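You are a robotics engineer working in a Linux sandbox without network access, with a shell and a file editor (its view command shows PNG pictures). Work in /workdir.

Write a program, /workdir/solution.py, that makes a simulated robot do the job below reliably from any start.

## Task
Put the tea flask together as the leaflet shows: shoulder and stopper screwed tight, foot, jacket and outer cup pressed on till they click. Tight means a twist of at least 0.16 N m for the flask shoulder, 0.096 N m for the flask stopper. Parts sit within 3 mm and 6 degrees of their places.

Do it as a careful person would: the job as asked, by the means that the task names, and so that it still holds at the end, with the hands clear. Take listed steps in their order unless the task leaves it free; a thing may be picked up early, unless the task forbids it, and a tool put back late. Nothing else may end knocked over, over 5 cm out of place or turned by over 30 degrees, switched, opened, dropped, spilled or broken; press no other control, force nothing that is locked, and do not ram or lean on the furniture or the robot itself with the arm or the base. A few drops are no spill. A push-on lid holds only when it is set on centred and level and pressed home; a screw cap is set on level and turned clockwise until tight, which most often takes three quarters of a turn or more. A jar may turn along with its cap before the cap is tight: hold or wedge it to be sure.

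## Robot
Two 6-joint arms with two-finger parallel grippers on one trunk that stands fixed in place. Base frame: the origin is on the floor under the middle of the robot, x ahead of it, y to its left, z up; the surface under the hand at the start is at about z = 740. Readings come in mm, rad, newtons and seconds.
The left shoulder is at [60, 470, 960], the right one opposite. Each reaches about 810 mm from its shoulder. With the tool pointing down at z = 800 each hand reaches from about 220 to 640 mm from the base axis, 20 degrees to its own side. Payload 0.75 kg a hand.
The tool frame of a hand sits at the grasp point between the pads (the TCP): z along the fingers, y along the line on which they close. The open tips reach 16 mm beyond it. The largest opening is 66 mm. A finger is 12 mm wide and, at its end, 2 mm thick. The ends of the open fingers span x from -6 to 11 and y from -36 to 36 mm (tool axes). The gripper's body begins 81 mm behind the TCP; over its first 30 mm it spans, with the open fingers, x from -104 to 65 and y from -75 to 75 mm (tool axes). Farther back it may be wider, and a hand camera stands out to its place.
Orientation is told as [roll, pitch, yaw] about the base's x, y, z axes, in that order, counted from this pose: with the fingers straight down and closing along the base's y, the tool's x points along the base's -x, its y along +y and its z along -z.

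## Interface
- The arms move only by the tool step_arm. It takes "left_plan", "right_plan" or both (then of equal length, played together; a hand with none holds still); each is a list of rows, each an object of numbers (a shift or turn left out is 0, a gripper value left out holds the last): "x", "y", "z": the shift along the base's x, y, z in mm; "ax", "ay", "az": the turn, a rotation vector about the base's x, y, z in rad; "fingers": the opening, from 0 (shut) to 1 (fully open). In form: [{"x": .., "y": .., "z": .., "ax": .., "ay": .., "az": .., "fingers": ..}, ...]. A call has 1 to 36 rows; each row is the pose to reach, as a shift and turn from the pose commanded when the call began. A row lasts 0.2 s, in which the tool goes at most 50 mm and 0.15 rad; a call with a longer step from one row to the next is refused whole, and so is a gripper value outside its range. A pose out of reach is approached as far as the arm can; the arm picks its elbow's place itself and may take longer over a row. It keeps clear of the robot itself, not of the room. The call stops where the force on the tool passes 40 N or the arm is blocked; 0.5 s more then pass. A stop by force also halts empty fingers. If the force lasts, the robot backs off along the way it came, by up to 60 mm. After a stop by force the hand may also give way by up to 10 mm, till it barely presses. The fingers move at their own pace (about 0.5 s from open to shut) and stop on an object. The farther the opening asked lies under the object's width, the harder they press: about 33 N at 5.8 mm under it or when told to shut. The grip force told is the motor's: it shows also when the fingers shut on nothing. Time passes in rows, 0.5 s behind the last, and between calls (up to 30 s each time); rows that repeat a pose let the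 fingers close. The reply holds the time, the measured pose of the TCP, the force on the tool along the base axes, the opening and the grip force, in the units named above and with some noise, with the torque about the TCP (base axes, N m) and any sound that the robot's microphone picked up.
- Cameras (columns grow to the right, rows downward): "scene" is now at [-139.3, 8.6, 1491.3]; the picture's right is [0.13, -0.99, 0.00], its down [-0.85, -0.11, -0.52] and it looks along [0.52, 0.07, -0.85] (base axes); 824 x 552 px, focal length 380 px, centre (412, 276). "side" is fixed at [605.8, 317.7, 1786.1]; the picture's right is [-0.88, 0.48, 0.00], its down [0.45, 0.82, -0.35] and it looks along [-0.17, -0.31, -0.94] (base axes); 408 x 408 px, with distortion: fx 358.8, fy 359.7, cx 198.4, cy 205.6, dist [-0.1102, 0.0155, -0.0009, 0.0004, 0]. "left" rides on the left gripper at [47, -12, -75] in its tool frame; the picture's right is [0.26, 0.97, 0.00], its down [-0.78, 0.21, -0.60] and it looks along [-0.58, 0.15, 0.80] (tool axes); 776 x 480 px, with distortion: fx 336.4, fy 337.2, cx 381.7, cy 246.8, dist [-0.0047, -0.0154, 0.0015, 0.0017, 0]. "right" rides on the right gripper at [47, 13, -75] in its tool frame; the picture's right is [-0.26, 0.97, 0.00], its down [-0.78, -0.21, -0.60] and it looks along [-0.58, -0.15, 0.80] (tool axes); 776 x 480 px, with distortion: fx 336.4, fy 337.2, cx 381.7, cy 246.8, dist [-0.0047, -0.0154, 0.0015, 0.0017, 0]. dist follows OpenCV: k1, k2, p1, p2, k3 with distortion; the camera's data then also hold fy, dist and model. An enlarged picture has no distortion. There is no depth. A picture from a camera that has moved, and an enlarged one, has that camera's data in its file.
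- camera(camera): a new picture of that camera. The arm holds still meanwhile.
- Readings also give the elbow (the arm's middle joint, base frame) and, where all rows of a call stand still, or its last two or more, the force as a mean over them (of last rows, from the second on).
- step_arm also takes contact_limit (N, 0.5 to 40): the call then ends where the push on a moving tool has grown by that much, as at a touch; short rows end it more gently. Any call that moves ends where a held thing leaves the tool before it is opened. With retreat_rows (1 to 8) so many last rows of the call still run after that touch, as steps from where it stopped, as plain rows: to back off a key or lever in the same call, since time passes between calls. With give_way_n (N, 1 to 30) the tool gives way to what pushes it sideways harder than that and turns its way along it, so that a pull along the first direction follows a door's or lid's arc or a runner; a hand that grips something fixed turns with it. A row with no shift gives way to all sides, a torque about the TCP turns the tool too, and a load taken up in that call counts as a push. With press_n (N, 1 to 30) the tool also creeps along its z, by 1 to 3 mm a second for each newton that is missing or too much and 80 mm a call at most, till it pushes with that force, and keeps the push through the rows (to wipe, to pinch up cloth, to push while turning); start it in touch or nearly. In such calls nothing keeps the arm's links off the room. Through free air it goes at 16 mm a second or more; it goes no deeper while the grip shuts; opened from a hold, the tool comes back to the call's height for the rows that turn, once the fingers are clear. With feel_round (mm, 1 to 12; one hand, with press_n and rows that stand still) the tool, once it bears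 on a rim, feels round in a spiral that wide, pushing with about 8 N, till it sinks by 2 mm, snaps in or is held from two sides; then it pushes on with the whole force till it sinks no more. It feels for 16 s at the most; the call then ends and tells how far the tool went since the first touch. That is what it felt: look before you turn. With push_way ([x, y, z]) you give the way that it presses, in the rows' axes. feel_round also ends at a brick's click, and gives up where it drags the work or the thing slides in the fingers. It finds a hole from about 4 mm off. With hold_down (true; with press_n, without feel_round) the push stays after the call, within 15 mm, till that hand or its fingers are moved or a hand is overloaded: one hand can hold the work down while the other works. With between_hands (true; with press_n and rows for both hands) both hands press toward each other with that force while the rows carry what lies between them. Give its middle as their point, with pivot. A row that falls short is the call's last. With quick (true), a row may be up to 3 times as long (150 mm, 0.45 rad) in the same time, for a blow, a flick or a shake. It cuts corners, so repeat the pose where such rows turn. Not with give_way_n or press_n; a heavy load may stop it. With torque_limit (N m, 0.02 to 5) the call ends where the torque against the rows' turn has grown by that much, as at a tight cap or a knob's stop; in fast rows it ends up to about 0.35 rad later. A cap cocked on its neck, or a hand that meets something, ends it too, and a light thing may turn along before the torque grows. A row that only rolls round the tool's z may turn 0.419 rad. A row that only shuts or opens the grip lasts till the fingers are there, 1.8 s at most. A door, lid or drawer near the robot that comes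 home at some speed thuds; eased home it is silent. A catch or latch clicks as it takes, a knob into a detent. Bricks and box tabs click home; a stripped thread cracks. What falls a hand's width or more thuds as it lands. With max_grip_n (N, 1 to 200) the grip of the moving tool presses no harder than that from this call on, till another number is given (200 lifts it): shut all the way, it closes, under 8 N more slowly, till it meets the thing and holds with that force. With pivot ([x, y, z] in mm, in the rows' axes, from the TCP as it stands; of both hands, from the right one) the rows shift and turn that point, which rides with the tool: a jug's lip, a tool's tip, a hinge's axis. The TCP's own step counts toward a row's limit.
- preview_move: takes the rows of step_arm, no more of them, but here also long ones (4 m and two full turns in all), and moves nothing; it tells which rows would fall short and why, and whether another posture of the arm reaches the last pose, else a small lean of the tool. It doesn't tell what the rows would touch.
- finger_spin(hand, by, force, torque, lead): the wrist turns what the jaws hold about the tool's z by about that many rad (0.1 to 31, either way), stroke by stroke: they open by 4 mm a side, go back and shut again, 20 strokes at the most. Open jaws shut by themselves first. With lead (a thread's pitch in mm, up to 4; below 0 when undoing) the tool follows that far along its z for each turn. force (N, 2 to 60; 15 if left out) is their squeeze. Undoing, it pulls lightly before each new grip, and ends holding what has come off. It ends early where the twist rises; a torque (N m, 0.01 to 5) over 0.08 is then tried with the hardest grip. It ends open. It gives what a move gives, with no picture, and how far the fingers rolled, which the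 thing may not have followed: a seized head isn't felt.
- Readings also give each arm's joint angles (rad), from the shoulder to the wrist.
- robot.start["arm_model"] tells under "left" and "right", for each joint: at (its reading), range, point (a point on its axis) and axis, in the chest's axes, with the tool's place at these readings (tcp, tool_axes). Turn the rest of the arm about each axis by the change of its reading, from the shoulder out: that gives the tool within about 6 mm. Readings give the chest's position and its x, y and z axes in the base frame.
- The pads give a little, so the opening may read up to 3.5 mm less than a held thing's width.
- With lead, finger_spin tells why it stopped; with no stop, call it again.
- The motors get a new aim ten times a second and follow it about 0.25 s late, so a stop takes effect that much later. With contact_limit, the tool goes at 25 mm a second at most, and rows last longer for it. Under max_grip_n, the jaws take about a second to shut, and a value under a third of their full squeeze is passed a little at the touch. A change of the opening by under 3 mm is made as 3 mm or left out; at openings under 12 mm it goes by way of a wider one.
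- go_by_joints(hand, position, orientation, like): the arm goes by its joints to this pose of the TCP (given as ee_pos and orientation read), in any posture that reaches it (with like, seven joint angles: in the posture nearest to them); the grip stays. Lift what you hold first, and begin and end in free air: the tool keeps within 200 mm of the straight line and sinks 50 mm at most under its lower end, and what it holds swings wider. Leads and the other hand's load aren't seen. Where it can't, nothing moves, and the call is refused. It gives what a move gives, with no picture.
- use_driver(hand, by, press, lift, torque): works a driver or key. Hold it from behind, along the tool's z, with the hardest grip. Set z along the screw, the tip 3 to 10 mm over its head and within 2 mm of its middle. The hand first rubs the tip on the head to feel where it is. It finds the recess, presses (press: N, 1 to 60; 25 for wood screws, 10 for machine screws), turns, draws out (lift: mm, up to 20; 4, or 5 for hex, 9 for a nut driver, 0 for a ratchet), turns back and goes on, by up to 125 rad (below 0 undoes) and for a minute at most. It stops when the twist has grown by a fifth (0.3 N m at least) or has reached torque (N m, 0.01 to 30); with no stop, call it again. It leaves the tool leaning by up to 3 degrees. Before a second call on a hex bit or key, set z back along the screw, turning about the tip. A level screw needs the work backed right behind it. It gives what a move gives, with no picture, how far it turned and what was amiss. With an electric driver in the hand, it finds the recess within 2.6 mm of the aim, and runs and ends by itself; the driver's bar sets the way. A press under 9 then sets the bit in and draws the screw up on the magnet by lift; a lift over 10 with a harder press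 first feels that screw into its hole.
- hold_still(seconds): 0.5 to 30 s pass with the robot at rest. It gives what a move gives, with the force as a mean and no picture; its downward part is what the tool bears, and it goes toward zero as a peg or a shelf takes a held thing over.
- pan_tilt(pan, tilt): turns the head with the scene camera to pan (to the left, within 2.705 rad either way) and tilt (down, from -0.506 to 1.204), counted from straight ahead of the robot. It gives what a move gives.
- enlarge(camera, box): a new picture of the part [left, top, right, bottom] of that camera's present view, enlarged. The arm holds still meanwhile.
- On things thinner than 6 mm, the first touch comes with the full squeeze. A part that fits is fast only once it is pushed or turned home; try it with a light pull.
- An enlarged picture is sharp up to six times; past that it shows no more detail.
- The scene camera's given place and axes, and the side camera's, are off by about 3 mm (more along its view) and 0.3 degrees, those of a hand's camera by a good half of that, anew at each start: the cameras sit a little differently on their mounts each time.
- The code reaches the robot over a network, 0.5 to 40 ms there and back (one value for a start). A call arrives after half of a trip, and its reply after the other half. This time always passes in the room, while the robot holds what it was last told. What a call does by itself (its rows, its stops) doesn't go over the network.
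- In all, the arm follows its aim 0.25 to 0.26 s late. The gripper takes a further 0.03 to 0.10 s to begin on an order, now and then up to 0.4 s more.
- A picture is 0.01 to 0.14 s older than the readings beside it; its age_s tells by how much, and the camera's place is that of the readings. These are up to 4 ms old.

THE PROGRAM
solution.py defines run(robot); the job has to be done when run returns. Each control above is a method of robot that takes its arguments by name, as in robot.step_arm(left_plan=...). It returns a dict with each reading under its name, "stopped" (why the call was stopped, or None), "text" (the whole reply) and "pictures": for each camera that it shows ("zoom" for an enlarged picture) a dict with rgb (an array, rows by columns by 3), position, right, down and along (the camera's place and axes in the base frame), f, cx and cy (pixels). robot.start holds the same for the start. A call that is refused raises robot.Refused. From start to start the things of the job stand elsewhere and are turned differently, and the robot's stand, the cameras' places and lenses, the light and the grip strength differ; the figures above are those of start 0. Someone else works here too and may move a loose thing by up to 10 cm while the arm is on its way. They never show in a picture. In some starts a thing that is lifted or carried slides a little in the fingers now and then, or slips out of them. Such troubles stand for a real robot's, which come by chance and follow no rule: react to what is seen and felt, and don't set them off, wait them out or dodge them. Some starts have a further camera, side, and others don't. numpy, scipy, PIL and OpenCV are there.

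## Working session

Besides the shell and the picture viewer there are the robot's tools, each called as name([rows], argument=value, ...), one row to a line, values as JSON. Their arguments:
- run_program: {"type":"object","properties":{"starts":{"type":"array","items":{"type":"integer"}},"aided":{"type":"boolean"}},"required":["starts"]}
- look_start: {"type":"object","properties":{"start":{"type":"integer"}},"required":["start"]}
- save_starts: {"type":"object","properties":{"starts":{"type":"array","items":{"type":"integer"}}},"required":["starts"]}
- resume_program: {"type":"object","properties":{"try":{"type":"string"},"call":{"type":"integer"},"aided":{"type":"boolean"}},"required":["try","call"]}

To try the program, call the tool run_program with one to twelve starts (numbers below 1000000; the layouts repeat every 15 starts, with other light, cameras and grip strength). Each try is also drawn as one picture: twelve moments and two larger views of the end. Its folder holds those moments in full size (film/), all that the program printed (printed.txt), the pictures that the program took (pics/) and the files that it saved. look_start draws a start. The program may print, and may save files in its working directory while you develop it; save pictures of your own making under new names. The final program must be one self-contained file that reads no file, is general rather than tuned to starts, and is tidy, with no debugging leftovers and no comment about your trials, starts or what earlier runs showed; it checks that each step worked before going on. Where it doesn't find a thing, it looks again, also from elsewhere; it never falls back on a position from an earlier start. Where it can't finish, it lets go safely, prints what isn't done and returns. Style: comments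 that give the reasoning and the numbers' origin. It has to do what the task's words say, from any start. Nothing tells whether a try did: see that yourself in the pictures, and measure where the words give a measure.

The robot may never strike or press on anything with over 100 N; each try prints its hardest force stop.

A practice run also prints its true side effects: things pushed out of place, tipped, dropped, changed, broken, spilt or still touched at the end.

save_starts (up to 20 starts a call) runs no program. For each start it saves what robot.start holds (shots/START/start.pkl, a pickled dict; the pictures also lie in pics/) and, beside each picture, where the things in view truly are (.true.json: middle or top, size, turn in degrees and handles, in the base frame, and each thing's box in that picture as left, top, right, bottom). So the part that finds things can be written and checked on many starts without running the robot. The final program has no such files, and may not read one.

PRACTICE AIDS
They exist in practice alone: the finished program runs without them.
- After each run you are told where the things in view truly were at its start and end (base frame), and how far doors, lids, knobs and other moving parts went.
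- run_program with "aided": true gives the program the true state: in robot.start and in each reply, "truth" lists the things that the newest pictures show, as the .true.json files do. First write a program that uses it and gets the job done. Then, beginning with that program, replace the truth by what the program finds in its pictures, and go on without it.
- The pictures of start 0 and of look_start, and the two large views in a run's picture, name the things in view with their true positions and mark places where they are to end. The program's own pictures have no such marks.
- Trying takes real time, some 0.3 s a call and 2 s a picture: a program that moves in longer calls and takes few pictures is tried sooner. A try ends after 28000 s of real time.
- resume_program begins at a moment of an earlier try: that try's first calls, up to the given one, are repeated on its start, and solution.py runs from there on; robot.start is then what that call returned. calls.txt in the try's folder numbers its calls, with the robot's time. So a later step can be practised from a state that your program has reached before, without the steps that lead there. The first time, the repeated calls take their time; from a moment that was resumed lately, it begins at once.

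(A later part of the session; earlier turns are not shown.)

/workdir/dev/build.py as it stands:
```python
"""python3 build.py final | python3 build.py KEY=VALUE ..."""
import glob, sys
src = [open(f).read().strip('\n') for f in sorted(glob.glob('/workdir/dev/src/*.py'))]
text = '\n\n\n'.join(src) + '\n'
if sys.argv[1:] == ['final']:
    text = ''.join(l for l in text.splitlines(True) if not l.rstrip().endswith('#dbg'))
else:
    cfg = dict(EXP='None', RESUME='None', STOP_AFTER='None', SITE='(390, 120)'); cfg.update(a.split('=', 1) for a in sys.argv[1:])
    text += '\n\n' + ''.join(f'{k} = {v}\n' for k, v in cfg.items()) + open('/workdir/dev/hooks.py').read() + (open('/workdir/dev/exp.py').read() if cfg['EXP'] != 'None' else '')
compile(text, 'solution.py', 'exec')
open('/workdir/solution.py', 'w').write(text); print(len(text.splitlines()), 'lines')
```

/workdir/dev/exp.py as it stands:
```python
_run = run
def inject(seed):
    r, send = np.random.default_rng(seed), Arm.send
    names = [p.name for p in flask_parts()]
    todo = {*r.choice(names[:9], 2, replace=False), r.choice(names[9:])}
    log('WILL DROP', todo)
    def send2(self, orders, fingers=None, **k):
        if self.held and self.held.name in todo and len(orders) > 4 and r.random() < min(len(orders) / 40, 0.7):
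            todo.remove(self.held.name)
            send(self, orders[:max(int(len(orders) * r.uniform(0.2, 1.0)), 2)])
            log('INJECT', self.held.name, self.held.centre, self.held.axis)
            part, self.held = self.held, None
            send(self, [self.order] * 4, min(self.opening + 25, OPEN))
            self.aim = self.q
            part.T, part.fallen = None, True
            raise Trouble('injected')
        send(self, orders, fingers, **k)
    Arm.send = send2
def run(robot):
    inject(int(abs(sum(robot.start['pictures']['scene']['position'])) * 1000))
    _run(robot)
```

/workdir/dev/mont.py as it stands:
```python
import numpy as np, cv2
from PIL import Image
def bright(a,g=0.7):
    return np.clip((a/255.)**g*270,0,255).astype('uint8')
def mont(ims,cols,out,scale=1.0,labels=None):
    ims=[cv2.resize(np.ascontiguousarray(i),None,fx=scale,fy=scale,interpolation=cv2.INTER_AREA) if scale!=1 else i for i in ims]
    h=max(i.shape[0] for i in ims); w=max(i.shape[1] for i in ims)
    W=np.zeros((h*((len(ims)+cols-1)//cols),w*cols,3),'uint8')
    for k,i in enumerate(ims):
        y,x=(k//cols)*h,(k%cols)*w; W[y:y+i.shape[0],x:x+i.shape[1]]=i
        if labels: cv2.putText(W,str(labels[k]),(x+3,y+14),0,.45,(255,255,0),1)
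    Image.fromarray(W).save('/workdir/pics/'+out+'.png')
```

```bash
cd /workdir/dev && cat src/70_handle.py src/55_eyes.py
```

```text
# ---------------------------------------------------------------- handling

# Resting there, the arms leave the scene camera a free view of the table.
REST = {'left': pose((340, 640, 1020), DOWN), 'right': pose((320, -540, 1020), DOWN)}
TABLE_MIDDLE = np.array([500.0, 150.0, TABLE])
# On the way down through free air, friction reads as 2 to 3 N; so many N more are a touch.
TOUCH = 3.2


class Handler:
    """Finds parts, takes them and sets them down."""

    def __init__(self, robot):
        self.robot = robot
        self.left, self.right = self.arms = Arm(robot, 'left'), Arm(robot, 'right')
        self.bench = Bench(self.left, self.right)
        self.eyes, self.watching, self.all_seen = None, None, False
        restore(self)  #dbg

    def get_ready(self):
        for arm in self.arms:
            arm.settle(arm.posture(REST[arm.name]))
            arm.fingers(OPEN)
        self.eyes = Eyes(self.robot, self.arms)
        for arm in self.arms:
            self.eyes.calibrate(arm)

    # ---- moving about

    def travel(self, arm, T):
        goal = arm.posture(T)
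        if goal is None:
            raise Trouble(f'the {arm.name} arm cannot reach there')
        if arm is self.right:
            self.watching = None
        route = self.bench.route(arm, goal)
        arm.expect(goal)
        arm.swing(route)

    def resting(self, arm):
        return norm(arm.T[:3, 3] - REST[arm.name][:3, 3]) < 40

    def rest(self, but=None):
        for arm in self.arms:
            if arm is not but and not self.resting(arm):
                self.travel(arm, REST[arm.name])

    # ---- finding

    def neighbours(self, point, but=()):
        return [thing.body() for thing in self.bench.things()
                if thing not in but and norm((thing.centre - point)[:2]) < 170]

    def flask(self, middle, but=None, slide=3):
        """What is built so far as one body, which leans as its last part does and may have slid."""
        parts = [part for part in self.bench.built if part is not but]
        T = pose(self.bench.site, turn_onto(Z, parts[-1].axis))
        shapes = [shape.moved(carried(inv(T) @ part.T, shape.at) - shape.at) for part in parts for shape in part.shapes]
        return Body(shapes, T, (slide, slide, 0), 0, carried(inv(T), middle))

    def find_flask(self, view):
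        """The flask in the picture, with or without the next part on it, whichever fits better."""
        bench = self.bench
        following = bench.parts[len(bench.built)]
        more = [shape.moved(following.seat * Z) for shape in following.shapes[:1]]
        for reach, enough in ((20, 0.6), (120, 0.6), (4, 0.35)):
            flasks = [self.flask(bench.site / 2 + bench.built[-1].centre / 2, slide=reach) for _ in range(2)]
            flasks[1].shapes = flasks[1].shapes + more
            supports = [search([view], [flask], [], [(flask, flask, on_table(reach))]) for flask in flasks]
            log('flask', flasks[0].offset()[:2], flasks[1].offset()[:2], np.array(supports))  #dbg
            if max(supports) > enough:
                flask = flasks[np.argmax(supports)]
                bench.slide_flask(flask.offset()[:3])
                return flask
        raise Trouble('the flask is not to be seen standing')

    def survey(self):
        """Finds everything anew, large parts first, with the arms out of the way."""
        bench = self.bench
        self.rest()
        ground, found = Ground(self.eyes.overview()), []
        keep_overview(ground.view)  #dbg
        if bench.built:
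            found.append(self.find_flask(ground.view))
            ground.explain(found[0])
        for part in sorted(bench.parts[len(bench.built):], key=lambda part: -part.radius * part.height):
            was = part.T  #dbg
            T = ground.find(part, found, part.fallen)
            if T is None and not part.fallen:
                T = ground.find(part, found, True)
            if T is None:
                T = ground.find(part, found, part.fallen, fringe=True)
            # What was on the flask, or where the flask now hides it, is taken to be there still.
            if T is not None or not (bench.on_flask(part) or (ground.hides(part) and not part.fallen)):
                part.T = T
            if T is not None:
                part.fallen |= not part.long and part.axis[2] < 0.7
                found.append(part.body())
                ground.explain(found[-1])
            if was is None or part.T is None or norm(was - part.T) > 4: log('found', part.name, None if part.T is None else (part.centre, part.axis), true(part))  #dbg
        lumps, walls = ground.obstacles()
        bench.lumps = lumps + [lump for lump in bench.lumps if ground.hides(lump)]
        # A part that has not been found may be among the walls, so these are kept only once all are.
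        if not self.all_seen:
            bench.walls, self.all_seen = walls, all(part.T is not None for part in bench.parts)
        show('survey', [ground.view], found + [lump.body() for lump in bench.lumps])  #dbg

    def glance(self):
        """Someone may have moved any part: if one that is in view is missing, all are looked for."""
        view, bodies = self.eyes.from_head(TABLE_MIDDLE, 850), [thing.body() for thing in self.bench.things()]
        for part in self.bench.loose():
            body, others = part.body((1.5, 1.5, 0)), [body for body in bodies if body.shapes is not part.shapes]
            fit([view], [body], others, (2, 1.4, 1))
            support, count = view.support(body, others)
            if count and support < 0.5: log('glance', part.name, support, count)  #dbg
            if count > 14 and support < 0.3:
                return self.survey()

    def locate(self, part):
        """Looks for a part where it has been set down, which is blind work and may be 25 mm off."""
        view = self.eyes.from_head(part.centre, 280)
        body, others = part.body((15, 15, 0), (0, 0, 0.1)), self.neighbours(part.centre, [part])
        support = search([view], [body], others, [(body, body, on_table(35))])
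        show(f'locate {part.name}', [view], [body], others)  #dbg
        log('locate', part.name, body.offset()[:2], support, true(part))  #dbg
        if support > 0.75 and not part.fallen:
            part.T = body.T
        else:
            self.survey()

    def seek(self, part):
        """Looks with the hands' cameras where the scene camera does not see: behind the flask,
        along the robot's deck and in the far corners."""
        bench = self.bench
        for target in [bench.site[:2] + (170, 30)] * bool(bench.built) + [(260, 200), (260, -150), (620, 450), (620, -220)]:
            arm, target = self.left if target[1] > 50 else self.right, np.r_[target, TABLE]
            outward = bearing(target - arm.shoulder)
            options = [(abs(aside), pose(target + 320 * Z - 210 * level(outward + aside), tool_axes(outward + aside)))
                       for aside in (0, 0.5, -0.5, 1, -1)]
            T = cheapest(options, lambda T: bench.rate(arm, [T], OPEN))[0]
            if T is not None:
                self.travel(arm, T)
                ground, others = Ground(self.eyes.from_hand(arm, target, 2000)), [thing.body() for thing in bench.things()]
                for body in others:
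                    ground.explain(body)
                part.T = ground.find(part, others, True)
                show(f'seek {part.name}', [ground.view], [] if part.T is None else [part.body()])  #dbg
                self.rest()
                if part.T is not None:
                    return
        raise Trouble(f'the {part.name} is nowhere to be seen')

    # ---- taking and setting down

    def sight(self, arm, part, reach, wider=False):
        """Finds the part in the hand's own picture, which shows where the hand truly is."""
        size = 1.4 * max(2 * part.radius, part.height) + 30 + 2 * reach
        # The wrist's play swings the hand sideways: the height of one that points down is known best.
        spread = reach / 3 * np.array([1, 1, 0.35 + 0.65 * norm(arm.T[:2, 2])])
        view = self.eyes.from_hand(arm, part.centre, size, spread, reach / 8 * DEG)
        bodies, others = [part.body()], self.neighbours(part.centre, [part, *self.bench.built])
        if self.bench.built:
            (bodies if self.bench.on_flask(part) else others).append(self.flask(part.centre, but=part, slide=0))
        # A search goes sideways; where it fails, the camera may be nearer or farther than thought.
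        outcomes = []
        for nearer in (0, 0.5, -0.5):
            view.T = shifted(view.first, nearer * reach * view.first[:3, 2])
            outcomes.append((search([view], bodies, others, [(bodies[-1], view, sideways(view, reach))]), view.T))
            if outcomes[-1][0] > 0.86:
                break
        support, view.T = max(outcomes, key=lambda outcome: outcome[0])
        show(f'sight {part.name}', [view], bodies, others)  #dbg
        log('sight', arm.name, part.name, view.offset()[:3], view.offset()[3:] / DEG, 'support', support)  #dbg
        if support > 0.56:
            self.eyes.learn(arm, view)
        elif wider:
            self.sight(arm, part, reach + 20)
        else:
            raise Trouble(f'the {part.name} is not where it was')

    @staticmethod
    def miss(arm, goal):
        """How far the fingertips are from their place at that pose, in its axes."""
        return carried(inv(goal) @ arm.T, TIP) - TIP

    def steer(self, arm, part, grip, back, tolerance):
        """Moves and looks till the fingers are that far back from the grip, within the tolerance."""
        for attempt in range(6):
            goal = backed(part.T @ grip.tool, back)
            miss, tilt = self.miss(arm, goal), angle_between(arm.T[:3, 2], goal[:3, 2])
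            log('  miss', back, miss, tilt / DEG)  #dbg
            if np.abs(miss * [1, 1, 0.8]).max() < tolerance * (1 + attempt / 5) and tilt < tolerance * DEG:
                return
            arm.home_in(goal, TIP, tolerance)
            self.sight(arm, part, 8)
        raise Trouble(f'the hand does not get round the {part.name}')

    def close_in(self, arm, part, grip):
        """Brings the open fingers round the part in three stages, looking at each."""
        self.travel(arm, backed(part.T @ grip.tool, grip.depth + 35))
        arm.fingers(opening_for(grip.width))
        # A part that is not found has most likely been moved, but not in the flask or at a second go.
        self.sight(arm, part, 28, wider=self.bench.on_flask(part) or bool(self.bench.misses))
        for back, tolerance in ((grip.depth + 35, 7.0), (grip.depth + 6, 1.8), (0, 1.1)):
            self.steer(arm, part, grip, back, tolerance)
        arm.remember(part.centre)

    def shut_on(self, arm, part, grip):
        """Shuts the fingers. A joint that friction has held back may let go meanwhile and lift
        the hand off the part: then they open, and are brought round it again."""
        for _ in range(3):
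            arm.fingers(0, part.squeeze)
            if self.miss(arm, part.T @ grip.tool)[2] > -1 - grip.depth / 4:
                return
            log('  risen', self.miss(arm, part.T @ grip.tool), arm.opening)  #dbg
            arm.fingers(opening_for(grip.width))
            self.sight(arm, part, 8)
            self.steer(arm, part, grip, 0, 1.1)
        arm.fingers(0, part.squeeze)

    def grasp(self, arm, part, grip):
        self.close_in(arm, part, grip)
        self.shut_on(arm, part, grip)
        log('gripped', part.name, arm.opening, grip.width)  #dbg
        # The pads give, so the opening reads up to 3.5 mm too little.
        if not max(grip.width - 6, 0.3) < arm.opening < grip.width + 1.5:
            raise Trouble(f'the fingers missed the {part.name}')
        arm.held, arm.grip, part.taken = part, inv(arm.T) @ part.T, grip

    def take(self, arm, part, grip):
        self.rest(but=arm)
        try:
            self.grasp(arm, part, grip)
        except Trouble:
            # After a second failure it may be that the part does not lie the way it seems to.
            part.fallen |= bool(self.bench.misses)
            self.bench.misses.append(part.T @ grip.tool)
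            raise
        if not self.bench.on_flask(part):
            part.source = part.T
        arm.slide(shifted(arm.T, 40 * Z))
        self.check_grip(arm)

    def check_grip(self, arm):
        """Measures how the part lies in the fingers. The soft boot goes oval there and fits poorly."""
        part = arm.held
        view = self.eyes.from_hand(arm, part.centre, 1.4 * max(2 * part.radius, part.height) + 40)
        for reach in (5, 15):
            body = part.body(0.4 * reach, 0.6 * reach * DEG)
            support = search([view], [body], [], [(body, body, sideways(view, reach))])
            show(f'held {part.name}', [view], [body])  #dbg
            log('held', part.name, body.offset()[:3], body.offset()[3:] / DEG, support, arm.opening, true(part))  #dbg
            if support > 0.3 and part.name == 'boot':
                return
            if support > 0.6:
                part.T, arm.grip = body.T, inv(arm.T) @ body.T
                return
        raise Trouble(f'the {part.name} has slid in the fingers')

    def lower(self, arm, depths, touch=TOUCH):
        """Goes down to these depths in turn; tells whether it came to bear on something."""
        start, free = arm.tool(arm.aim), [3.5]
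        for depth in depths:
            arm.slide(shifted(start, -depth * Z), touching=True, free_yaw=True)
            log('  lower', depth, arm.T[:3, 3] - start[:3, 3] + depth * Z, arm.force)  #dbg
            if arm.force[2] > np.median(free) + touch or arm.T[2, 3] - start[2, 3] + depth > 5:
                arm.bear(shifted(start, (arm.T[2, 3] - start[2, 3]) * Z), 0)
                return True
            free.append(max(arm.force[2], 2))
        return False

    def let_go(self, arm, depth):
        """Opens the fingers and draws them back clear of the part."""
        arm.held = None
        arm.fingers(opening_for(arm.opening))
        arm.slide(backed(arm.T, depth + 25))

    def set_down(self, arm, goal):
        part = arm.held
        self.rest(but=arm)
        self.travel(arm, shifted(goal, 40 * Z) @ inv(arm.grip))
        arm.slide(shifted(goal, 14 * Z) @ inv(arm.grip))
        if not self.lower(arm, np.arange(2, 42, 2.5)):
            raise Trouble(f'the {part.name} did not meet the table')
        part.T = pose(np.r_[part.T[:2, 3], goal[2, 3]], goal[:3, :3])
        self.let_go(arm, part.taken.depth)
        arm.slide(shifted(arm.T, 50 * Z), pace=20)

    def ferry(self, part, plan):
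        arm, grip, goal = plan
        log('ferry', part.name, arm.name, 'lean', angle_between(-Z, (part.T @ grip.tool)[:3, 2]) / DEG, part.centre, '->', goal[:3, 3])  #dbg
        self.take(arm, part, grip)
        self.set_down(arm, goal)
        self.locate(part)

    def make_room(self, part, needed, possible):
        for other, spots in self.bench.hindrances(part, needed, possible):
            plan = self.bench.plan_ferry(other, spots, lambda: True)
            if plan:
                return self.ferry(other, plan)
        # Where nothing can be moved out of the way, less room has to do, or a grip that has failed.
        if self.bench.near < NEAR / 2:
            raise Trouble(f'the hands have no room to work on the {part.name}')
        self.bench.near, self.bench.misses = self.bench.near - 3, []

    def bring(self, part, spots, wanted):
        """One step toward having the part on one of the spots, lying as is wanted: straight there,
        or to where it lies handy, or else something that is in the way goes."""
        def planned():
            return bench.plan_ferry(part, spots, wanted) or (not handy() and bench.plan_ferry(part, bench.spots(part, 720), handy))
        bench, handy = self.bench, functools.partial(self.bench.handy, part)
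        plan = planned()
        if plan:
            return self.ferry(part, plan)
        # To reach far, a hand leans, and then lies low on the near side of the part.
        toward = min((arm.shoulder - part.centre for arm in self.arms), key=norm)
        under_hand = part.centre + np.clip(norm(toward[:2]) - 600, 0, 110) * level(bearing(toward))
        lanes = bench.lanes()[slice(2) if handy() else slice(2, 4)]
        self.make_room(part, np.array([part.centre, under_hand, *lanes]), planned)
# ----------------------------------------------------------------- cameras

# The ranges of x and y in which things are looked for.
AREA = (200, 860), (-450, 760)


class Eyes:
    """Takes enlarged pictures, which have no distortion. The scene camera, once aimed, stays
    still and sets the frame in which everything else is measured."""

    def __init__(self, robot, arms):
        self.robot, self.arms, self.lenses, self.mounts = robot, arms, {}, {}
        for arm in arms:
            self.lenses[arm.name] = robot.camera(camera=arm.name)['pictures'][arm.name]
            self.mounts[arm.name] = inv(arm.read_pose) @ camera_pose(self.lenses[arm.name])
        self.aim_head(np.array([470.0, 150.0, TABLE + 40]))

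    def aim_head(self, point):
        sight = point - self.robot.camera(camera='scene')['pictures']['scene']['position']
        self.robot.pan_tilt(pan=float(bearing(sight)), tilt=float(np.arctan2(-sight[2], norm(sight[:2]))))
        self.robot.hold_still(seconds=1)
        self.lenses['scene'] = self.robot.camera(camera='scene')['pictures']['scene']

    def enlarge(self, name, T, middle, size):
        """A picture that is size mm high at the point, and has it in the middle if it can."""
        lens = self.lenses[name]
        frame = np.array(lens['rgb'].shape[1::-1])
        seen = carried(inv(T), middle)
        half = frame / 2 * np.clip(size * lens['f'] / max(seen[2], 1) / frame[1], 1 / 6, 0.96)
        centre = np.clip([lens['cx'], lens['cy']] + lens['f'] * seen[:2] / max(seen[2], 1), half, frame - half)
        box = np.r_[centre - half, centre + half].round().astype(int).tolist()
        return self.robot.enlarge(camera=name, box=box)['pictures']['zoom']

    @staticmethod
    def blockers(arms):
        """The pieces of the robot that may be in the way of a look."""
        bodies = [Body([Slab(TABLE, (0, DECK_FRONT + 5), (-700, 700), DECK_TOP)], pose())]
        for arm in arms:
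            elbow, wrist, _ = arm.links(arm.q)
            bodies.append(Body(hand_slabs(arm.opening), arm.T))
            for a, b, radius in ((wrist, elbow, 45), (elbow, arm.shoulder, 70)):
                link = Lathe([(0, -radius), (radius, -radius), (radius, 340), (0, 340)])
                bodies.append(Body([link], pose(a, turn_onto(Z, unit(b - a)))))
        return bodies

    def from_head(self, middle, size):
        view = View(self.enlarge('scene', camera_pose(self.lenses['scene']), middle, size))
        view.blockers = self.blockers(self.arms)
        return view

    def overview(self):
        """The part of the table that the arms reach, in tiles enlarged 3.5 times and joined."""
        lens, zoom = self.lenses['scene'], 3.5
        frame = np.array(lens['rgb'].shape[1::-1])
        corners = View(lens).project(list(itertools.product(AREA[0], AREA[1], (TABLE, TABLE + 60))))[0]
        low, high = corners.min(0).clip(0), corners.max(0).clip(None, frame)
        centre, tile = zoom * ([lens['cx'], lens['cy']] - low), frame / zoom
        whole = np.zeros((*(zoom * (high - low)).astype(int)[::-1], 3), 'uint8')
        starts = [np.linspace(a, b - size, int((b - a) / (size - 6)) + 1) for a, b, size in zip(low, high, tile)]
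        for start in itertools.product(*starts):
            box = np.r_[start, start + tile].round().astype(int).tolist()
            piece = self.robot.enlarge(camera='scene', box=box)['pictures']['zoom']
            scale = zoom * lens['f'] / piece['f']
            place = np.c_[scale * np.eye(2), centre - 0.5 - scale * (np.array([piece['cx'], piece['cy']]) - 0.5)]
            cv2.warpAffine(piece['rgb'], place, whole.shape[1::-1], whole, borderMode=cv2.BORDER_TRANSPARENT)
        view = View(dict(lens, rgb=whole, f=zoom * lens['f'], cx=centre[0], cy=centre[1]))
        view.blockers = self.blockers(self.arms)
        return view

    def from_hand(self, arm, middle, size, shift=0.0, twist=0.0):
        mount = self.mounts[arm.name]
        T = arm.T @ mount
        view = View(self.enlarge(arm.name, T, middle, size), T, shift, twist, Body(hand_slabs(arm.opening)[:4], inv(mount)))
        view.blockers = self.blockers([other for other in self.arms if other is not arm])
        return view

    def learn(self, arm, view):
        arm.learn(view.T @ inv(self.mounts[arm.name]))

    def calibrate(self, arm):
        """A hand's camera sits a millimetre or two off its given place: its own fingers show how."""
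        view = self.from_hand(arm, carried(arm.T, TIP), 500, 2.0, 0.003)
        view.hand, view.blockers = None, []
        fingers = Body([finger_edges(arm.opening)], arm.T, middle=TIP)
        support = search([view], [fingers], [], [(fingers, view, sideways(view, 5))])
        show('calibrate', [view], [fingers])  #dbg
        log('calibrate', view.offset()[:3], support)  #dbg
        if support > 0.55:
            self.mounts[arm.name] = inv(arm.T) @ view.T
```

```bash
cd /workdir/dev && cat src/50_plan.py
```

```text
# ---------------------------------------------------------------- planning

# A way to take a part: the tool's pose in the part's frame and the width between the pads.
Grip = collections.namedtuple('Grip', 'cost tool width depth')
# The robot's own deck, in front of which the table begins; the robot keeps 15 mm off it by itself.
DECK_FRONT, DECK_TOP, DECK_GAP = 155.0, 860.0, 15.0
# The hand's body reaches 75 mm to each side: so much must be free round the flask, and more.
BEST_SITE, SITE_ROOM = np.array([385.0, 140.0, TABLE]), 90.0
# Room in mm round the hand: for work guided by a camera, and for blind moves.
NEAR, FAR = 11.0, 28.0


@functools.lru_cache
def hand_points(opening):
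    """Points on the fingers, and on the rest of the hand."""
    skins = [slab.skin() for slab in hand_slabs(opening)]
    return np.concatenate(skins[:2]), np.concatenate(skins[2:])


def pillar(place, radius, height):
    thing = Part('pillar', [(0, 0), (radius, 0), (radius, height), (0, height)])
    thing.T = pose([place[0], place[1], TABLE])
    return thing


def cheapest(options, rate):
    """The option with the least cost plus rating, and that sum. Options are (cost, option); the
    rating, which is slow to work out, is never negative, and infinite where it is of no use."""
    best, least = None, np.inf
    for cost, option in sorted(options, key=lambda pair: pair[0]):
        if cost >= least:
            break
        cost += rate(option)
        if cost < least:
            best, least = option, cost
    return best, least


def supposing(part, T, check):
    """What the check would give if the part lay at T, or were gone."""
    was, part.T = part.T, T
    outcome, part.T = check(), was
    return outcome


def grips(part, arm, to_mount):
    """The ways to take a part as it lies. Leaning the hand adds reach, at a cost."""
    found = []

    def add(cost, R, point, behind, width, depth):
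        # What is to be screwed has to lie on the wrist's axis, a little off the pads' middle.
        T = pose(point - R @ (TIP * [not (to_mount and part.twist), 1, 1] - behind * Z), R)
        found.append(Grip(cost, inv(part.T) @ T, width, depth))

    if abs(part.axis[2]) < 0.7:
        # On its side: across its axis, pitched along it or rolled round it.
        rolls, offsets = (0, 15, -15, 26, -26, 34, -34, 41, -41), (0, -35, 14, 42) if part.long and not to_mount else (0,)
        leans = list(itertools.product(range(-45, 46, 15) if part.long else [0], rolls))
        # To stand a short part up, the hand leans by half of the quarter turn before, and by half after.
        leans += [] if part.long else [(way * pitch, 0) for pitch in (18, 37, 43, 48, 53, 58) for way in (1, -1)]
        for flip, (pitch, roll), offset in itertools.product((0, np.pi), leans, offsets):
            point = carried(part.T, part.pinch or part.height / 2 * Z) + offset * part.axis
            R = turn(roll * DEG * part.axis) @ tool_axes(bearing(part.axis) + flip, pitch * DEG)
            behind = part.behind if abs(roll) < 20 else 6
            if not to_mount or (part.long and abs(roll) < 20 and -0.55 < R[:, 2] @ part.axis < 0.05):
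                add(0.25 * abs(roll) + 0.1 * abs(pitch) + 0.3 * abs(offset), R, point, behind, part.width, behind + 0.6 * part.radius)
        return found
    leans = (0,) if to_mount and (part.twist or part.click) else (0, 10, 20) if to_mount else (0, 12, 22, 30, 37, 43, 48, 53, 57)
    outward, slant = bearing(part.centre - arm.shoulder), turn_onto(Z, part.axis * np.sign(part.axis[2]))
    # Inside a ring, a fingertip is in the way of what the ring goes over: it dips in only a little.
    eye, depth = part.shapes[-1].at.any(), 2.5 if to_mount else 5.0
    for lean, turn_by in itertools.product(leans, range(-165, 166, 15)):
        heading, cost = outward + turn_by * DEG, 0.3 * lean + 0.01 * abs(turn_by)
        R = slant @ tool_axes(heading, lean * DEG)
        if lean and abs(turn_by) > 45:
            continue
        if part.axis[2] < 0:
            # On its head: by its base, only to lay it on its side.
            if part.base < OPEN - 4 and not to_mount:
                add(cost, R, carried(part.T, 6 * Z), 4, part.base, 10)
            continue
        if part.pinch and not (eye and abs(R[:, 1] @ part.T[:3, 0]) > 0.25):
            # At the very end of the reach, the tips take only the top.
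            height, behind = (part.pinch[2], part.behind) if lean < 45 else (max(part.pinch[2], part.height - 5.5), 3.5)
            add(cost, R, carried(part.T, (*part.pinch[:2], height)), behind, part.width, part.height - height + behind)
        for side in (1, -1) if part.wall and not (to_mount and part.pinch) else ():
            point = part.T[:3, 3] + side * (part.radius - part.wall / 2) * R[:, 1] + (part.height - depth + 2) * part.axis
            if not eye or norm(point - carried(part.T, part.pinch)) > 38:
                add(cost + 3, R, point, 2, part.wall, depth)
    return found


def opening_for(width):
    return min(OPEN, width + 18)


class Bench:
    """What stands where on the table, and the room that leaves the arms.

    parts   the flask's parts        built  those that are in place, the boot first
    lumps   other, low things        walls  the ground taken by tall things, as a tree of points
    near    the least room asked     misses tool poses at which taking a part has gone wrong
    """

    def __init__(self, left, right):
        self.left, self.right = left, right
        self.parts, self.built, self.lumps, self.walls, self.chosen = flask_parts(), [], [], None, None
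        self.near, self.misses = NEAR, []

    def __getitem__(self, name):
        return next(part for part in self.parts if part.name == name)

    @property
    def site(self):
        return self.parts[0].T[:3, 3] if self.built else self.chosen

    def things(self):
        return [thing for thing in self.parts + self.lumps if thing.T is not None]

    def loose(self):
        return [part for part in self.parts[len(self.built):] if part.T is not None]

    def on_flask(self, part):
        """Whether it is about in line with the flask, or close to that and too high to be on the table."""
        if part.T is None or part is self.parts[0] or not self.built:
            return False
        return norm((part.centre - self.site)[:2]) < (55 if part.centre[2] > TABLE + 130 else 25)

    def slide_flask(self, by):
        for part in self.built:
            part.T = shifted(part.T, by)

    def cloud(self, arm, postures, opening, load):
        """Points on the fingers with their load, on the rest of the hand, and along the forearm."""
        elbow, wrist, R = arm.links(postures)
        front, back = hand_points(round(opening))
        if load is not None:
            front = np.r_[front, load]
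        tcp = (wrist + WRIST * R[..., 2])[:, None]
        forearm = wrist[:, None] + np.linspace(0, 1, 10)[:, None] * (elbow - wrist)[:, None]
        return tcp + front @ R.transpose(0, 2, 1), tcp + back @ R.transpose(0, 2, 1), forearm

    @staticmethod
    def load(part, grip):
        return None if part is None else carried(grip, part.skin())

    def room(self, arm, postures, opening, load=None, touching=(), away=(), also=(), alone=False):
        """The least distance of the arm from anything, for each posture. The fingers, which the
        camera guides, get by with less, and they and their load may be `touching` some things.
        Things may be `away` by then, or `also` there; the other arm is away if this one is `alone`."""
        front, back, forearm = self.cloud(arm, postures, opening, load)
        other = self.right if arm is self.left else self.left
        clouds = self.cloud(other, [other.q], other.opening, self.load(other.held, other.grip))
        trees = [] if alone else [(cKDTree(np.r_[clouds[0][0], clouds[1][0]]), 8), (cKDTree(clouds[2][0]), 50)]
        least = np.full(len(postures), 99.0)
        for points, slack in ((front, 6), (back, 0), (forearm, -45)):
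            height = points[..., 2]
            gaps = [np.maximum(points[..., 0] - DECK_FRONT, height - DECK_TOP) - DECK_GAP]
            if points is not front or not touching:
                gaps.append(height - TABLE)
            if self.walls is not None:
                gaps.append(np.maximum(self.walls.query(points[..., :2], distance_upper_bound=90)[0], height - 1030))
            gaps += [tree.query(points, distance_upper_bound=130)[0] - radius for tree, radius in trees]
            low, high = points.min((0, 1)) - 170, points.max((0, 1)) + 170
            for thing in [*self.things(), *also]:
                left_out = thing is arm.held or thing in away or (points is front and thing in touching)
                if not left_out and (thing.centre > low).all() and (thing.centre < high).all():
                    gaps.append(thing.distances(points))
            least = np.minimum(least, np.min(gaps, (0, 2)) + slack)
        return least

    def rate(self, arm, poses, opening, **context):
        """How awkward a way through these tool poses is; infinite where it is not free."""
        fingers, rest = (carried(poses[0], points)[:, 2].min() - TABLE for points in hand_points(round(opening)))
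        if fingers < 1.5 or rest < self.near:
            return np.inf
        postures = [arm.posture(T) for T in poses]
        if any(q is None for q in postures):
            return np.inf
        postures = np.array(postures)
        if np.ptp(postures[:, 3]) > 1.0:
            return np.inf
        room = self.room(arm, postures, opening, **context).min()
        # Corrections need play in the joints, and in the reach: the cameras may be 15 mm off.
        play, slack = np.minimum(postures - LOWEST, HIGHEST - postures).min(), arm.slack(postures).min()
        if min(room, slack / 2 + 5) < self.near:
            return np.inf
        return 0.5 * max(FAR - room, 0) + 40 * max(0.12 - play, 0) + 0.7 * max(22 - slack, 0) + 2 * np.abs(postures[:, 3]).max()

    def rate_grip(self, arm, part, grip, **context):
        T, opening = part.T @ grip.tool, opening_for(grip.width)
        # A grip like one that has gone wrong is avoided, and not tried a third time.
        alike = sum(np.exp(-np.sum((difference(T, miss) / np.repeat([25, 0.4], 3)) ** 2)) for miss in self.misses)
        if alike > 1.5:
            return np.inf
        return 25 * alike + self.rate(arm, [T, backed(T, 25), backed(T, grip.depth + 35), shifted(T, 40 * Z)], opening,
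                                      touching=[part], **context)

    def can_take(self, part, arms, later=False):
        """Now, or later, when the parts before it are in the flask."""
        before = self.parts[:self.parts.index(part)] if later else []
        flask = [pillar(self.site, 42, max(one.seat + one.height for one in before))] if before else []
        return any(self.rate_grip(arm, part, grip, away=before, also=flask, alone=True) < np.inf
                   for arm in arms for grip in grips(part, arm, False))

    def handy(self, part):
        """Whether the left hand can take it, and a short part so as to clear the table when that is stood up."""
        return any((part.long or carried(grip.tool, hand_points(OPEN)[1])[:, 2].min() > self.near)
                   and self.rate_grip(self.left, part, grip, alone=True) < np.inf for grip in grips(part, self.left, False))

    def choose_site(self):
        """A place at which both hands can work at the flask's full height, and to which the fewest
        parts have to be moved. The boot lands up to 20 mm off, so a new place needs that margin."""
        def cost(site, margin):
            far = [norm((site - arm.shoulder)[:2]) for arm in (self.left, self.right)]
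            lumps = [lump.distances(site) for lump in self.lumps]
            if not (395 + margin < far[0] < 500 - margin and far[1] < 750 - margin and site[0] > 300 + margin) or min(lumps + [99]) < 90:
                return np.inf
            crowd = sum(part.distances(site + 10 * Z) < SITE_ROOM + margin / 2 for part in self.loose()[1:])
            return 10 * crowd + 0.05 * norm(site - BEST_SITE) + margin / 2 - 3 * np.array_equal(site, self.chosen)
        grid = [np.array([x, y, TABLE]) for x in range(300, 520, 10) for y in range(0, 300, 10)]
        self.chosen = min([(np.r_[self.parts[0].T[:2, 3], TABLE], 0)] + [(site, 22) for site in grid], key=lambda one: cost(*one))[0]

    def in_the_way(self):
        """Parts that are too near the site, or that no hand could take with the flask standing."""
        for part in self.loose()[1:]:
            if part.distances(self.site + 10 * Z) < SITE_ROOM or (
                    self.can_take(part, (self.left, self.right)) and not self.can_take(part, (self.left, self.right), later=True)):
                yield part

    def mounting(self, part, grip, **context):
        """The part's pose in the flask, turned so that the left hand, which holds it at `grip`,
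        has room all the way down, and its fingers do not hide it from the cameras."""
        heights = np.linspace(part.seat, part.gates[0] + 15, 6)
        outward = bearing(self.site - self.left.shoulder)
        options = []
        for yaw in np.arange(24) * 15 * DEG:
            T = pose(self.site, turn(yaw * Z))
            R = T[:3, :3] @ grip[:3, :3].T
            heading = bearing(R[:, 2] if part.long else -R[:, 0])
            wanted = outward if part.long else VIEW_HEADING
            # The loop's eye is to point away from the right hand, which will hold the flask under it.
            eye = carried(T, part.shapes[-1].at) - self.site
            options.append((5 * angle_between(level(heading), level(wanted))
                            + 0.15 * max(eye @ unit(self.right.shoulder - self.site), 0), T))

        def rate(T):
            poses = [shifted(T, h * Z) @ inv(grip) for h in heights]
            return self.rate(self.left, poses + [backed(poses[0], 70 if part.long else 35)], opening_for(part.width or part.wall),
                             load=self.load(part, grip), touching=self.built, **context)
        return cheapest(options, rate)

    def plan_mount(self, part):
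        """A grip by which the left hand can take the part and put it in, or None."""
        def rate(grip):
            cost = self.rate_grip(self.left, part, grip, alone=True)
            # From straight above, a round part ends up in the fingers the same whatever the heading.
            kind = tuple(inv(grip.tool)[:3, 2:].round(1).ravel())
            if cost < np.inf and kind not in known:
                known[kind] = self.mounting(part, inv(grip.tool), away=[part], alone=True)[1]
            return cost + known.get(kind, 0)
        known = {}
        return cheapest([(grip.cost, grip) for grip in grips(part, self.left, True)], rate)[0]

    def plan_regrip(self, part):
        """A grip on a part that is in the flask: by its neck, or else the last grip on it, from
        the side on which there is room."""
        if part.neck:
            point, behind, width = part.neck
            R = turn_onto(Z, part.axis) @ tool_axes(VIEW_HEADING)
            T = pose(carried(part.T, point) - R @ (TIP - behind * Z), R)
            return Grip(0, inv(part.T) @ T, width, part.height - point[2] + behind)
        T = self.mounting(part, inv(part.taken.tool), away=[part], alone=True)[0]
        if T is None:
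            raise Trouble(f'the left hand has no room to take the {part.name} again')
        if len(part.shapes) == 1:
            part.T = pose(part.T[:3, 3], turn_onto(Z, part.axis) @ T[:3, :3])
        return part.taken

    def plan_hold(self, **context):
        """A grip for the right hand on the standing jacket, from the side and under the loop."""
        arm, jacket, options = self.right, self['jacket'], []
        for aside, lean, height in itertools.product(range(-40, 51, 10), (74, 82), (92, 84, 76, 68)):
            R = tool_axes(bearing(jacket.centre - arm.shoulder) + aside * DEG, lean * DEG)
            T = pose(carried(jacket.T, height * Z) - R @ (TIP - 10 * Z), R)
            options.append((0.1 * (abs(aside) + 92 - height), Grip(0, inv(jacket.T) @ T, jacket.width, 30)))
        return cheapest(options, lambda grip: self.rate(arm, [backed(jacket.T @ grip.tool, back) for back in (0, 30, 65)],
                                                        OPEN, touching=self.built, **context))[0]

    def gap(self, points, but=()):
        """How far the points are from the nearest thing."""
        gaps = [thing.distances(points) for thing in self.things() if thing not in but]
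        return np.min(gaps + [self.walls.query(points[..., :2])[0]] if self.walls is not None else gaps, 0)

    def places(self, part, arm, spots):
        """Free poses for the part, with costs: as it lies now but turned about the vertical, or,
        if it has fallen over, a quarter turn nearer to upright."""
        facing, skin = bearing(part.centre - arm.shoulder), part.skin()[::2]
        ways = [shifted(part.T, -part.centre * [1, 1, 0])]
        if not part.long and part.axis[2] < 0.7:
            axis = Z if part.axis[2] > -0.7 else -unit(level(facing) + np.tan(part.droop) * Z)
            ways.append(part.resting(turn_onto(part.axis, axis) @ part.T[:3, :3]))
        options = [(cost + 0.02 * abs(more) + 30 * (way is not ways[-1]),
                    pose([*spot, 0], turn((bearing(spot - arm.shoulder[:2]) - facing + more * DEG) * Z)) @ way)
                   for cost, spot in spots for more in (0, 45, -45, 90, -90, 135, -135, 180) for way in ways]
        gaps = self.gap(np.array([carried(T, skin) for _, T in options]), [part]).min(1)
        return [(cost + 0.3 * max(55 - gap, 0), T) for (cost, T), gap in zip(options, gaps) if gap > 22]

    def spots(self, part, reach):
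        """Points of the table, with costs, that are well off the site and within reach of the left hand."""
        grid = np.array(list(itertools.product(range(272, 620, 22), range(-200, 620, 22))), float)
        far, apart = norm(grid - self.left.shoulder[:2], axis=1), norm(grid - self.site[:2], axis=1)
        apart -= part.height / 2 if part.long else part.radius
        cost = 0.01 * norm(grid - part.centre[:2], axis=1) + 0.04 * (far - 480).clip(0) + 0.15 * (150 - apart).clip(0)
        cost += 0.06 * (90 - norm(grid[:, None] - self.lanes()[:, :2], axis=2).min(1)).clip(0)
        return [(cost[i], grid[i]) for i in np.flatnonzero((apart > SITE_ROOM + 20) & (far > 290) & (far < reach))]

    def lanes(self):
        """Points of the table over which the arms lie low when they hold the flask from the side."""
        return np.array([self.site + far * level(bearing(arm.shoulder - self.site))
                         for arm in (self.left, self.right) for far in (120, 200)])

    def hindrances(self, part, needed, possible):
        """The parts next to these points, each with spots that are well clear of them: first
        those without which the work would be possible, then the nearest."""
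        others = [other for other in self.loose() if other is not part and other.distances(needed).min() < 115]
        for other in sorted(others, key=lambda other: (not supposing(other, None, possible), other.distances(needed).min())):
            yield other, [(cost, spot) for cost, spot in self.spots(other, 630) if norm(needed[:, :2] - spot, axis=1).min() > 160]

    def plan_ferry(self, part, spots, check):
        """An arm, a grip and a pose on one of the spots with which the check is passed, or None."""
        def rate(T):
            tool = T @ grip.tool
            cost = np.inf if len(refused) > 15 else self.rate(
                arm, [tool, shifted(tool, 40 * Z), backed(tool, grip.depth + 25)], opening_for(grip.width),
                touching=[part], away=[part], alone=True)
            # The part may land some way off: nearer to the deck, or farther from the left arm.
            for off, more in ((0 * X, np.inf), (-12 * X, 12), (12 * level(bearing(T[:3, 3] - self.left.shoulder)), 12)):
                if cost < np.inf and not supposing(part, shifted(T, off), check):
                    refused.append(T)
                    return cost + more
            return cost

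        options = sorted(((grip.cost + self.rate_grip(arm, part, grip, alone=True), arm, grip)
                          for arm in (self.left, self.right) for grip in grips(part, arm, False)), key=lambda option: option[0])
        if not spots:
            return None
        tried, places, best = collections.Counter(), {}, (np.inf, None)
        for cost, arm, grip in options:
            # Grips that lean alike reach alike: two of a kind are enough to try.
            kind, refused = (arm.name, round((part.T @ grip.tool)[2, 2], 2), *([] if part.long else grip.tool[2].round(1))), []
            tried[kind] += 1
            if cost < best[0] - 6 and tried[kind] <= 2:
                if arm not in places:
                    places[arm] = self.places(part, arm, spots)
                goal, more = cheapest(places[arm], rate)
                if cost + more < best[0]:
                    best = cost + more, (arm, grip, goal)
        return best[1]

    def route(self, arm, goal):
        """Postures that lead to the goal: straight there, or by way of ends lifted and drawn in."""
        context = dict(opening=arm.opening, load=self.load(arm.held, arm.grip))
        ends = np.array([arm.aim, goal])
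        end_room, end_places = self.room(arm, ends, **context), [arm.tool(q)[:3, 3] for q in ends]

        @functools.lru_cache
        def spare(a, b):
            way = np.linspace(a, b, int(np.abs(np.subtract(a, b)).max() / 0.05) + 2)
            _, wrist, R = arm.links(way)
            # Close to its ends a move may have as little room as they have.
            allowed = [room - 3 + 0.15 * norm(wrist + WRIST * R[..., 2] - place, axis=1)
                       for room, place in zip(end_room, end_places)]
            return (self.room(arm, way, **context) - np.minimum(np.min(allowed, 0), FAR)).min()

        def lifted(q):
            T, inward = arm.tool(q), -level(q[0])
            ways = [(h + abs(k), arm.posture(shifted(T, h * Z + k * inward))) for h, k in
                    ((60, 0), (120, 20), (40, 80), (180, 70), (120, 140), (250, 130), (320, 200), (160, -80))]
            ways = [(cost, [tuple(via)]) for cost, via in [*ways, (560, q - 0.6 * np.eye(6)[1])] if via is not None]
            # From behind the flask, the hand has to rise before it can be drawn in.
            return [(0, [])] + ways + [(cost + 40, first + via) for _, first in ways[1:2] for cost, via in ways[3:]]

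        start, goal = tuple(arm.aim), tuple(goal)
        options = [(a + b, [start, *first, *last[::-1], goal]) for a, first in lifted(arm.aim) for b, last in lifted(ends[1])]

        def rate(stops):
            lack = -min(spare(a, b) for a, b in zip(stops, stops[1:]))
            return np.inf if lack > 10 else 100 * max(lack, 0)
        stops = cheapest(options, rate)[0] if end_room[1] > -5 else None
        if stops is None:
            raise Trouble(f'the {arm.name} arm has no free way')
        return [np.array(stop) for stop in stops[1:]]


# The scene camera looks along +x and the right hand's along about 60 degrees: with this heading
# of the left hand both see between its fingers and past its own camera.
VIEW_HEADING = 40 * DEG
```

```bash
cd /workdir/dev && cat off.py ov.py dr.sh lg.sh; cat hooks.py | head -120
```

```text
"""Offline: the program's globals with a job restored from a checkpoint."""
import glob, pickle, subprocess
from load import load
G=load(); G.update(EXP=None,RESUME=None,STOP_AFTER=None,SITE=(390,120)); exec(open('/workdir/dev/hooks.py').read(),G); G['OFFLINE']=True; globals().update(G); import dbg
class Fake:
    Refused=Exception
    def __init__(s,n=0): s.start=pickle.load(open(f'/workdir/shots/{n}/start.pkl','rb'))
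def job_at(run,tag):
    G['RESUME']=glob.glob(f'/workdir/runs/{run}*/ck_{tag}.pkl')[0]
    return Job(Fake())
def traces(run):
    out=[]
    with open(glob.glob(f'/workdir/runs/{run}*/trace.pkl')[0],'rb') as f:
        while True:
            try: out.append(pickle.load(f))
            except EOFError: return out
def replies(run):
    out={}
    with open(glob.glob(f'/workdir/runs/{run}*/replies.pkl')[0],'rb') as f:
        while True:
            try: r=pickle.load(f); out[r[0]]=r[1:]
            except EOFError: return out
def unpack(reply):
    return dict(reply,pictures={k:dict(p,rgb=cv2.imdecode(p['rgb'],1)) for k,p in reply['pictures'].items()})
class End(BaseException): pass
class Replay:
    """Gives back the recorded replies; stops where the program asks for something else."""
    class Refused(Exception): pass
    def __init__(s,run,stop=1e9):
        s.rec=replies(run); s.stop=stop; d=glob.glob(f'/workdir/runs/{run}*')[0]
        s.start=pickle.load(open(d+'/start.pkl' if os.path.exists(d+'/start.pkl') else '/workdir/shots/0/start.pkl','rb'))
    def __getattr__(s,name):
        def call(**kw):
            n=G['CALLS'][0]
            if n>s.stop or n not in s.rec or s.rec[n][0]!=name: raise End(f'{n} {name} vs {s.rec.get(n,[None])[0]}')
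            return unpack(s.rec[n][2])
        return call
def replay(run,ck=None,stop=1e9):
    """ck: (run, tag) of the checkpoint to begin at"""
    G['RESUME']=ck and glob.glob(f'/workdir/runs/{ck[0]}*/ck_{ck[1]}.pkl')[0]; G['CALLS'][0]=0
    os.makedirs('/workdir/runs/999_replay',exist_ok=True); os.chdir('/workdir/runs/999_replay'); subprocess.run('rm -rf o',shell=True)
    try: G['run'](Replay(run,stop))
    except End as e: print('END',e)
"""ov.py RUN scale cols n1 n2 ... : montage of overlays"""
import sys,glob,cv2
from mont import mont
run=sorted(glob.glob(f'/workdir/runs/{sys.argv[1]}*'))[0]
fs=[f for n in sys.argv[4:] for f in sorted(glob.glob(f'{run}/o/{int(n):04d}_*'))]
mont([cv2.imread(f)[...,::-1] for f in fs],int(sys.argv[3]),'a',float(sys.argv[2]),[f.split('/')[-1][:-4] for f in fs])
#!/bin/bash
export OMP_NUM_THREADS=1 OPENBLAS_NUM_THREADS=1
a=();b=();i=0; for n in "$@"; do if ((i++%2)); then a+=($n); else b+=($n); fi; done
python3 dry.py "${a[@]}" > /tmp/d1.txt & python3 dry.py "${b[@]}" > /tmp/d2.txt; wait; sort -n /tmp/d1.txt /tmp/d2.txt | cut -c1-330
#!/bin/bash
# lg.sh RUN FROM TO PATTERN [width]
awk -v a=$2 -v b=$3 '$1+0>=a && $1+0<=b' /workdir/runs/$1/log.txt | grep -E "$4" | sed -E 's/size \[[^]]*\]//; s/\.0([],])/\1/g; s/\[ +/[/g; s/ +/ /g' | cut -c1-${5:-130}
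import os, pickle, sys, time, re
def overlay(view,bodies,others=(),scale=1,g=0.7):
    im=np.clip((view.rgb/255.)**g*260,0,255).astype('uint8')
    if scale!=1: im=cv2.resize(im,None,fx=scale,fy=scale,interpolation=cv2.INTER_CUBIC)
    cols=[(0,255,0),(255,0,255),(0,255,255),(255,255,0)]
    for i,b in enumerate(bodies):
        _,px,_,o=view.edges_of(b,[*bodies,*others])
        for (u,v) in ((px+.5)*scale).astype(int): im[v,u]=cols[i%4]; im[max(v-1,0),u]=cols[i%4]; im[v,max(u-1,0)]=cols[i%4]
    return im
TRUE={'boot':'flask boot','foot':'flask foot','cushion':'liner cushion','liner':'steel liner','jacket':'flask jacket','loop':'carry loop','gasket':'neck gasket','strainer':'tea strainer','shoulder':'flask shoulder','stopper':'flask stopper','inner cup':'inner cup','outer cup':'outer cup','block':'liner block'}
np.set_printoptions(precision=2, suppress=True, linewidth=250, floatmode='fixed')
OFFLINE = False; CALLS = [0]; LAST = {}; T0 = time.time(); SEEN = {}
class Spy:
    def __init__(self, robot):
        self.r, self.start, self.Refused = robot, robot.start, robot.Refused
        for t in robot.start.get('truth', []): SEEN[t['name']] = t
        if not OFFLINE: pickle.dump(dict(robot.start, pictures={}), open('start.pkl', 'wb'))
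    def __getattr__(self, name):
        def call(**kw):
            CALLS[0] += 1
            reply = getattr(self.r, name)(**kw)
            for t in reply.get('truth', []): SEEN[t['name']] = t
            if not OFFLINE:
                slim = dict(reply, pictures={k: dict(p, rgb=cv2.imencode('.png', p['rgb'], [16, 1])[1]) for k, p in reply.get('pictures', {}).items() if name in ('camera', 'enlarge')})
                with open('replies.pkl', 'ab') as f: pickle.dump((CALLS[0], name, kw, slim), f)
            LAST['t'] = reply.get('t', LAST.get('t'))
            s = sounds(reply.get('text', ''))
            if s or reply.get('stopped'): log('  !!', name, s, reply.get('stopped'))
            return reply
        return call
def sounds(text):
    return [l for l in text.split('\n') if l and not re.match(r'(t:|left_|right_|chest|head pan|left joints|right joints|stops so far|stopped in|taken|enlarged|[0-9.]+ times)', l) and 'picture' not in l]
def log(*a):
    print(CALLS[0], *[f'{x:.2f}' if isinstance(x, (float, np.floating)) else x for x in a], flush=True, file=sys.stdout if OFFLINE else open('log.txt', 'a'))
def show(tag, views, bodies, others=()):
    os.makedirs('o', exist_ok=True)
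    ims = [overlay(v, bodies, others) for v in views]
    ims = [np.pad(i, ((0, max(552 - i.shape[0], 0)), (0, 0), (0, 0))) for i in ims]
    cv2.imwrite(f"o/{CALLS[0]:04d}_{tag.replace(' ', '_')}.jpg", np.hstack(ims)[..., ::-1], [1, 88])
def keep_overview(v):
    if not OFFLINE: pickle.dump(dict(rgb=v.rgb, f=v.f, cx=v.origin[0] + .5, cy=v.origin[1] + .5, position=v.T[:3, 3], right=v.T[:3, 0], down=v.T[:3, 1], along=v.T[:3, 2], truth=SEEN), open(f'overview{CALLS[0]}.pkl', 'wb'))
def checkpoint(job, tag):
    b = job.bench
    S = dict(arms=[{k: (v.name if k == 'held' and v else v) for k, v in a.__dict__.items() if k != 'robot'} for a in job.arms],
             parts={p.name: p.T for p in b.parts}, built=[p.name for p in b.built], lumps=[carried(l.T, l.half * np.array([(1, 1, 0), (1, -1, 0), (-1, 1, 0), (-1, -1, 0)])) for l in b.lumps],
             walls=None if b.walls is None else b.walls.data, eyes=(job.eyes.lenses, job.eyes.mounts), chosen=b.chosen, calls=CALLS[0], watching=job.watching,
             more={p.name: (p.goal, p.source, p.fallen, p.fast, p.taken and tuple(p.taken)) for p in b.parts})
    if not OFFLINE: pickle.dump(S, open(f"ck_{tag.replace(' ', '_')}.pkl", 'wb'))
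    log('==== checkpoint', tag, f"sim {LAST.get('t')} real {time.time() - T0:.0f} cpu {time.process_time():.0f}")
def restore(job):
    if not RESUME: return False
    S = pickle.load(open(RESUME, 'rb')); b = job.bench
    for a, d in zip(job.arms, S['arms']):
        a.__dict__.update(d); a.held = a.held and b[a.held]
    for p in b.parts: p.T = S['parts'][p.name]
    b.built = [b[n] for n in S['built']]
    for p in b.built: p.T[2, 3] = TABLE + p.seat
    pass; b.lumps = [Lump(l, 25) for l in S['lumps']]; b.walls = None if S['walls'] is None else cKDTree(S['walls'])
    job.eyes = Eyes.__new__(Eyes); job.eyes.robot, job.eyes.arms = job.robot, job.arms; job.eyes.lenses, job.eyes.mounts = S['eyes']
    b.chosen = S.get('chosen'); CALLS[0] = S['calls']; job.watching = S['watching']
    job.all_seen = True
    for n, (goal, source, fallen, fast, taken) in S.get('more', {}).items():
        p = b[n]; p.goal, p.source, p.fallen, p.fast, p.taken = goal, source, fallen, fast, taken and Grip(*taken)
    p = b.parts[len(b.built)]
    if p.goal is None and b.on_flask(p): p.goal = pose(b.site, turn_onto(p.axis, Z) @ p.T[:3, :3])
    return True
def true(part):
    t = SEEN.get(TRUE[part.name])
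    return "" if not t else f"TRUE {t['centre']} size {t['size']} tilt {t['tilt']} yaw {t['yaw']} z {t['foot_top_z']}"
def trace(arm, was, path, touching):
    if OFFLINE: return
    with open('trace.pkl', 'ab') as f: pickle.dump(dict(call=CALLS[0], arm=arm.name, side0=was[0], side=arm.side, q0=was[1], aim0=path[0], aim=path[-1], q=arm.q, lag=arm.read - arm.order, touching=touching, n=len(path)), f)
STATS = []
```

```bash
cd /workdir/dev && cp -r src bak/src_039 && python3 build.py final && grep -nE "dbg|log\(|show\(|checkpoint|true\(|pickle|open\(|STOP_AFTER|Spy|restore|trace\(" ../solution.py; python3 -m pyflakes ../solution.py 2>&1 | head; grep -niE "start [0-9]|trial|earlier run|practice|truth" ../solution.py; awk 'length>130' ../solution.py | wc -l; cat st_run.py
```

```text
2328 lines
1440:        logs = np.log(cv2.remap(cv2.blur(view.rgb, (3, 3)), pixels.astype('f4'), None, cv2.INTER_LINEAR) + 15.0)
python3.13: No module named pyflakes
6
import glob,re,sys,pickle,numpy as np
for run in sorted(glob.glob('/workdir/runs/'+sys.argv[1])):
    L=open(run+'/log.txt').read().split('\n'); o=[]
    for i,l in enumerate(L):
        if ' stroke ' in l:
            w=l.split(); m=re.search(r'\] (-?[\d.]+)',L[i-1]) if ' turn ' in L[i-1] else None
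            o.append(f"{float(w[2]):.1f}"+(f":{m[1]}" if w[3]=='True' and m else ''))
    snd=[re.search(r'heard: ([a-z, ]+)',l)[1] for l in L if 'heard:' in l]
    F=open(run+'/replies.pkl','rb'); mf=0; mm=0
    while True:
        try: n,name,kw,r=pickle.load(F)
        except EOFError: break
        if 'left_ft_force' in r: mf=max(mf,np.linalg.norm(r['left_ft_force']),np.linalg.norm(r['right_ft_force'])); mm=max(mm,r['left_moment'][2])
    print(run[-3:],' '.join(o),'|',','.join(snd),f'| F {mf:.0f} M {mm:.2f} risen',sum('risen' in l for l in L),'landed',sum(' landed ' in l for l in L),'tips',[l.split()[3] for l in L if 'loop tips' in l])
```

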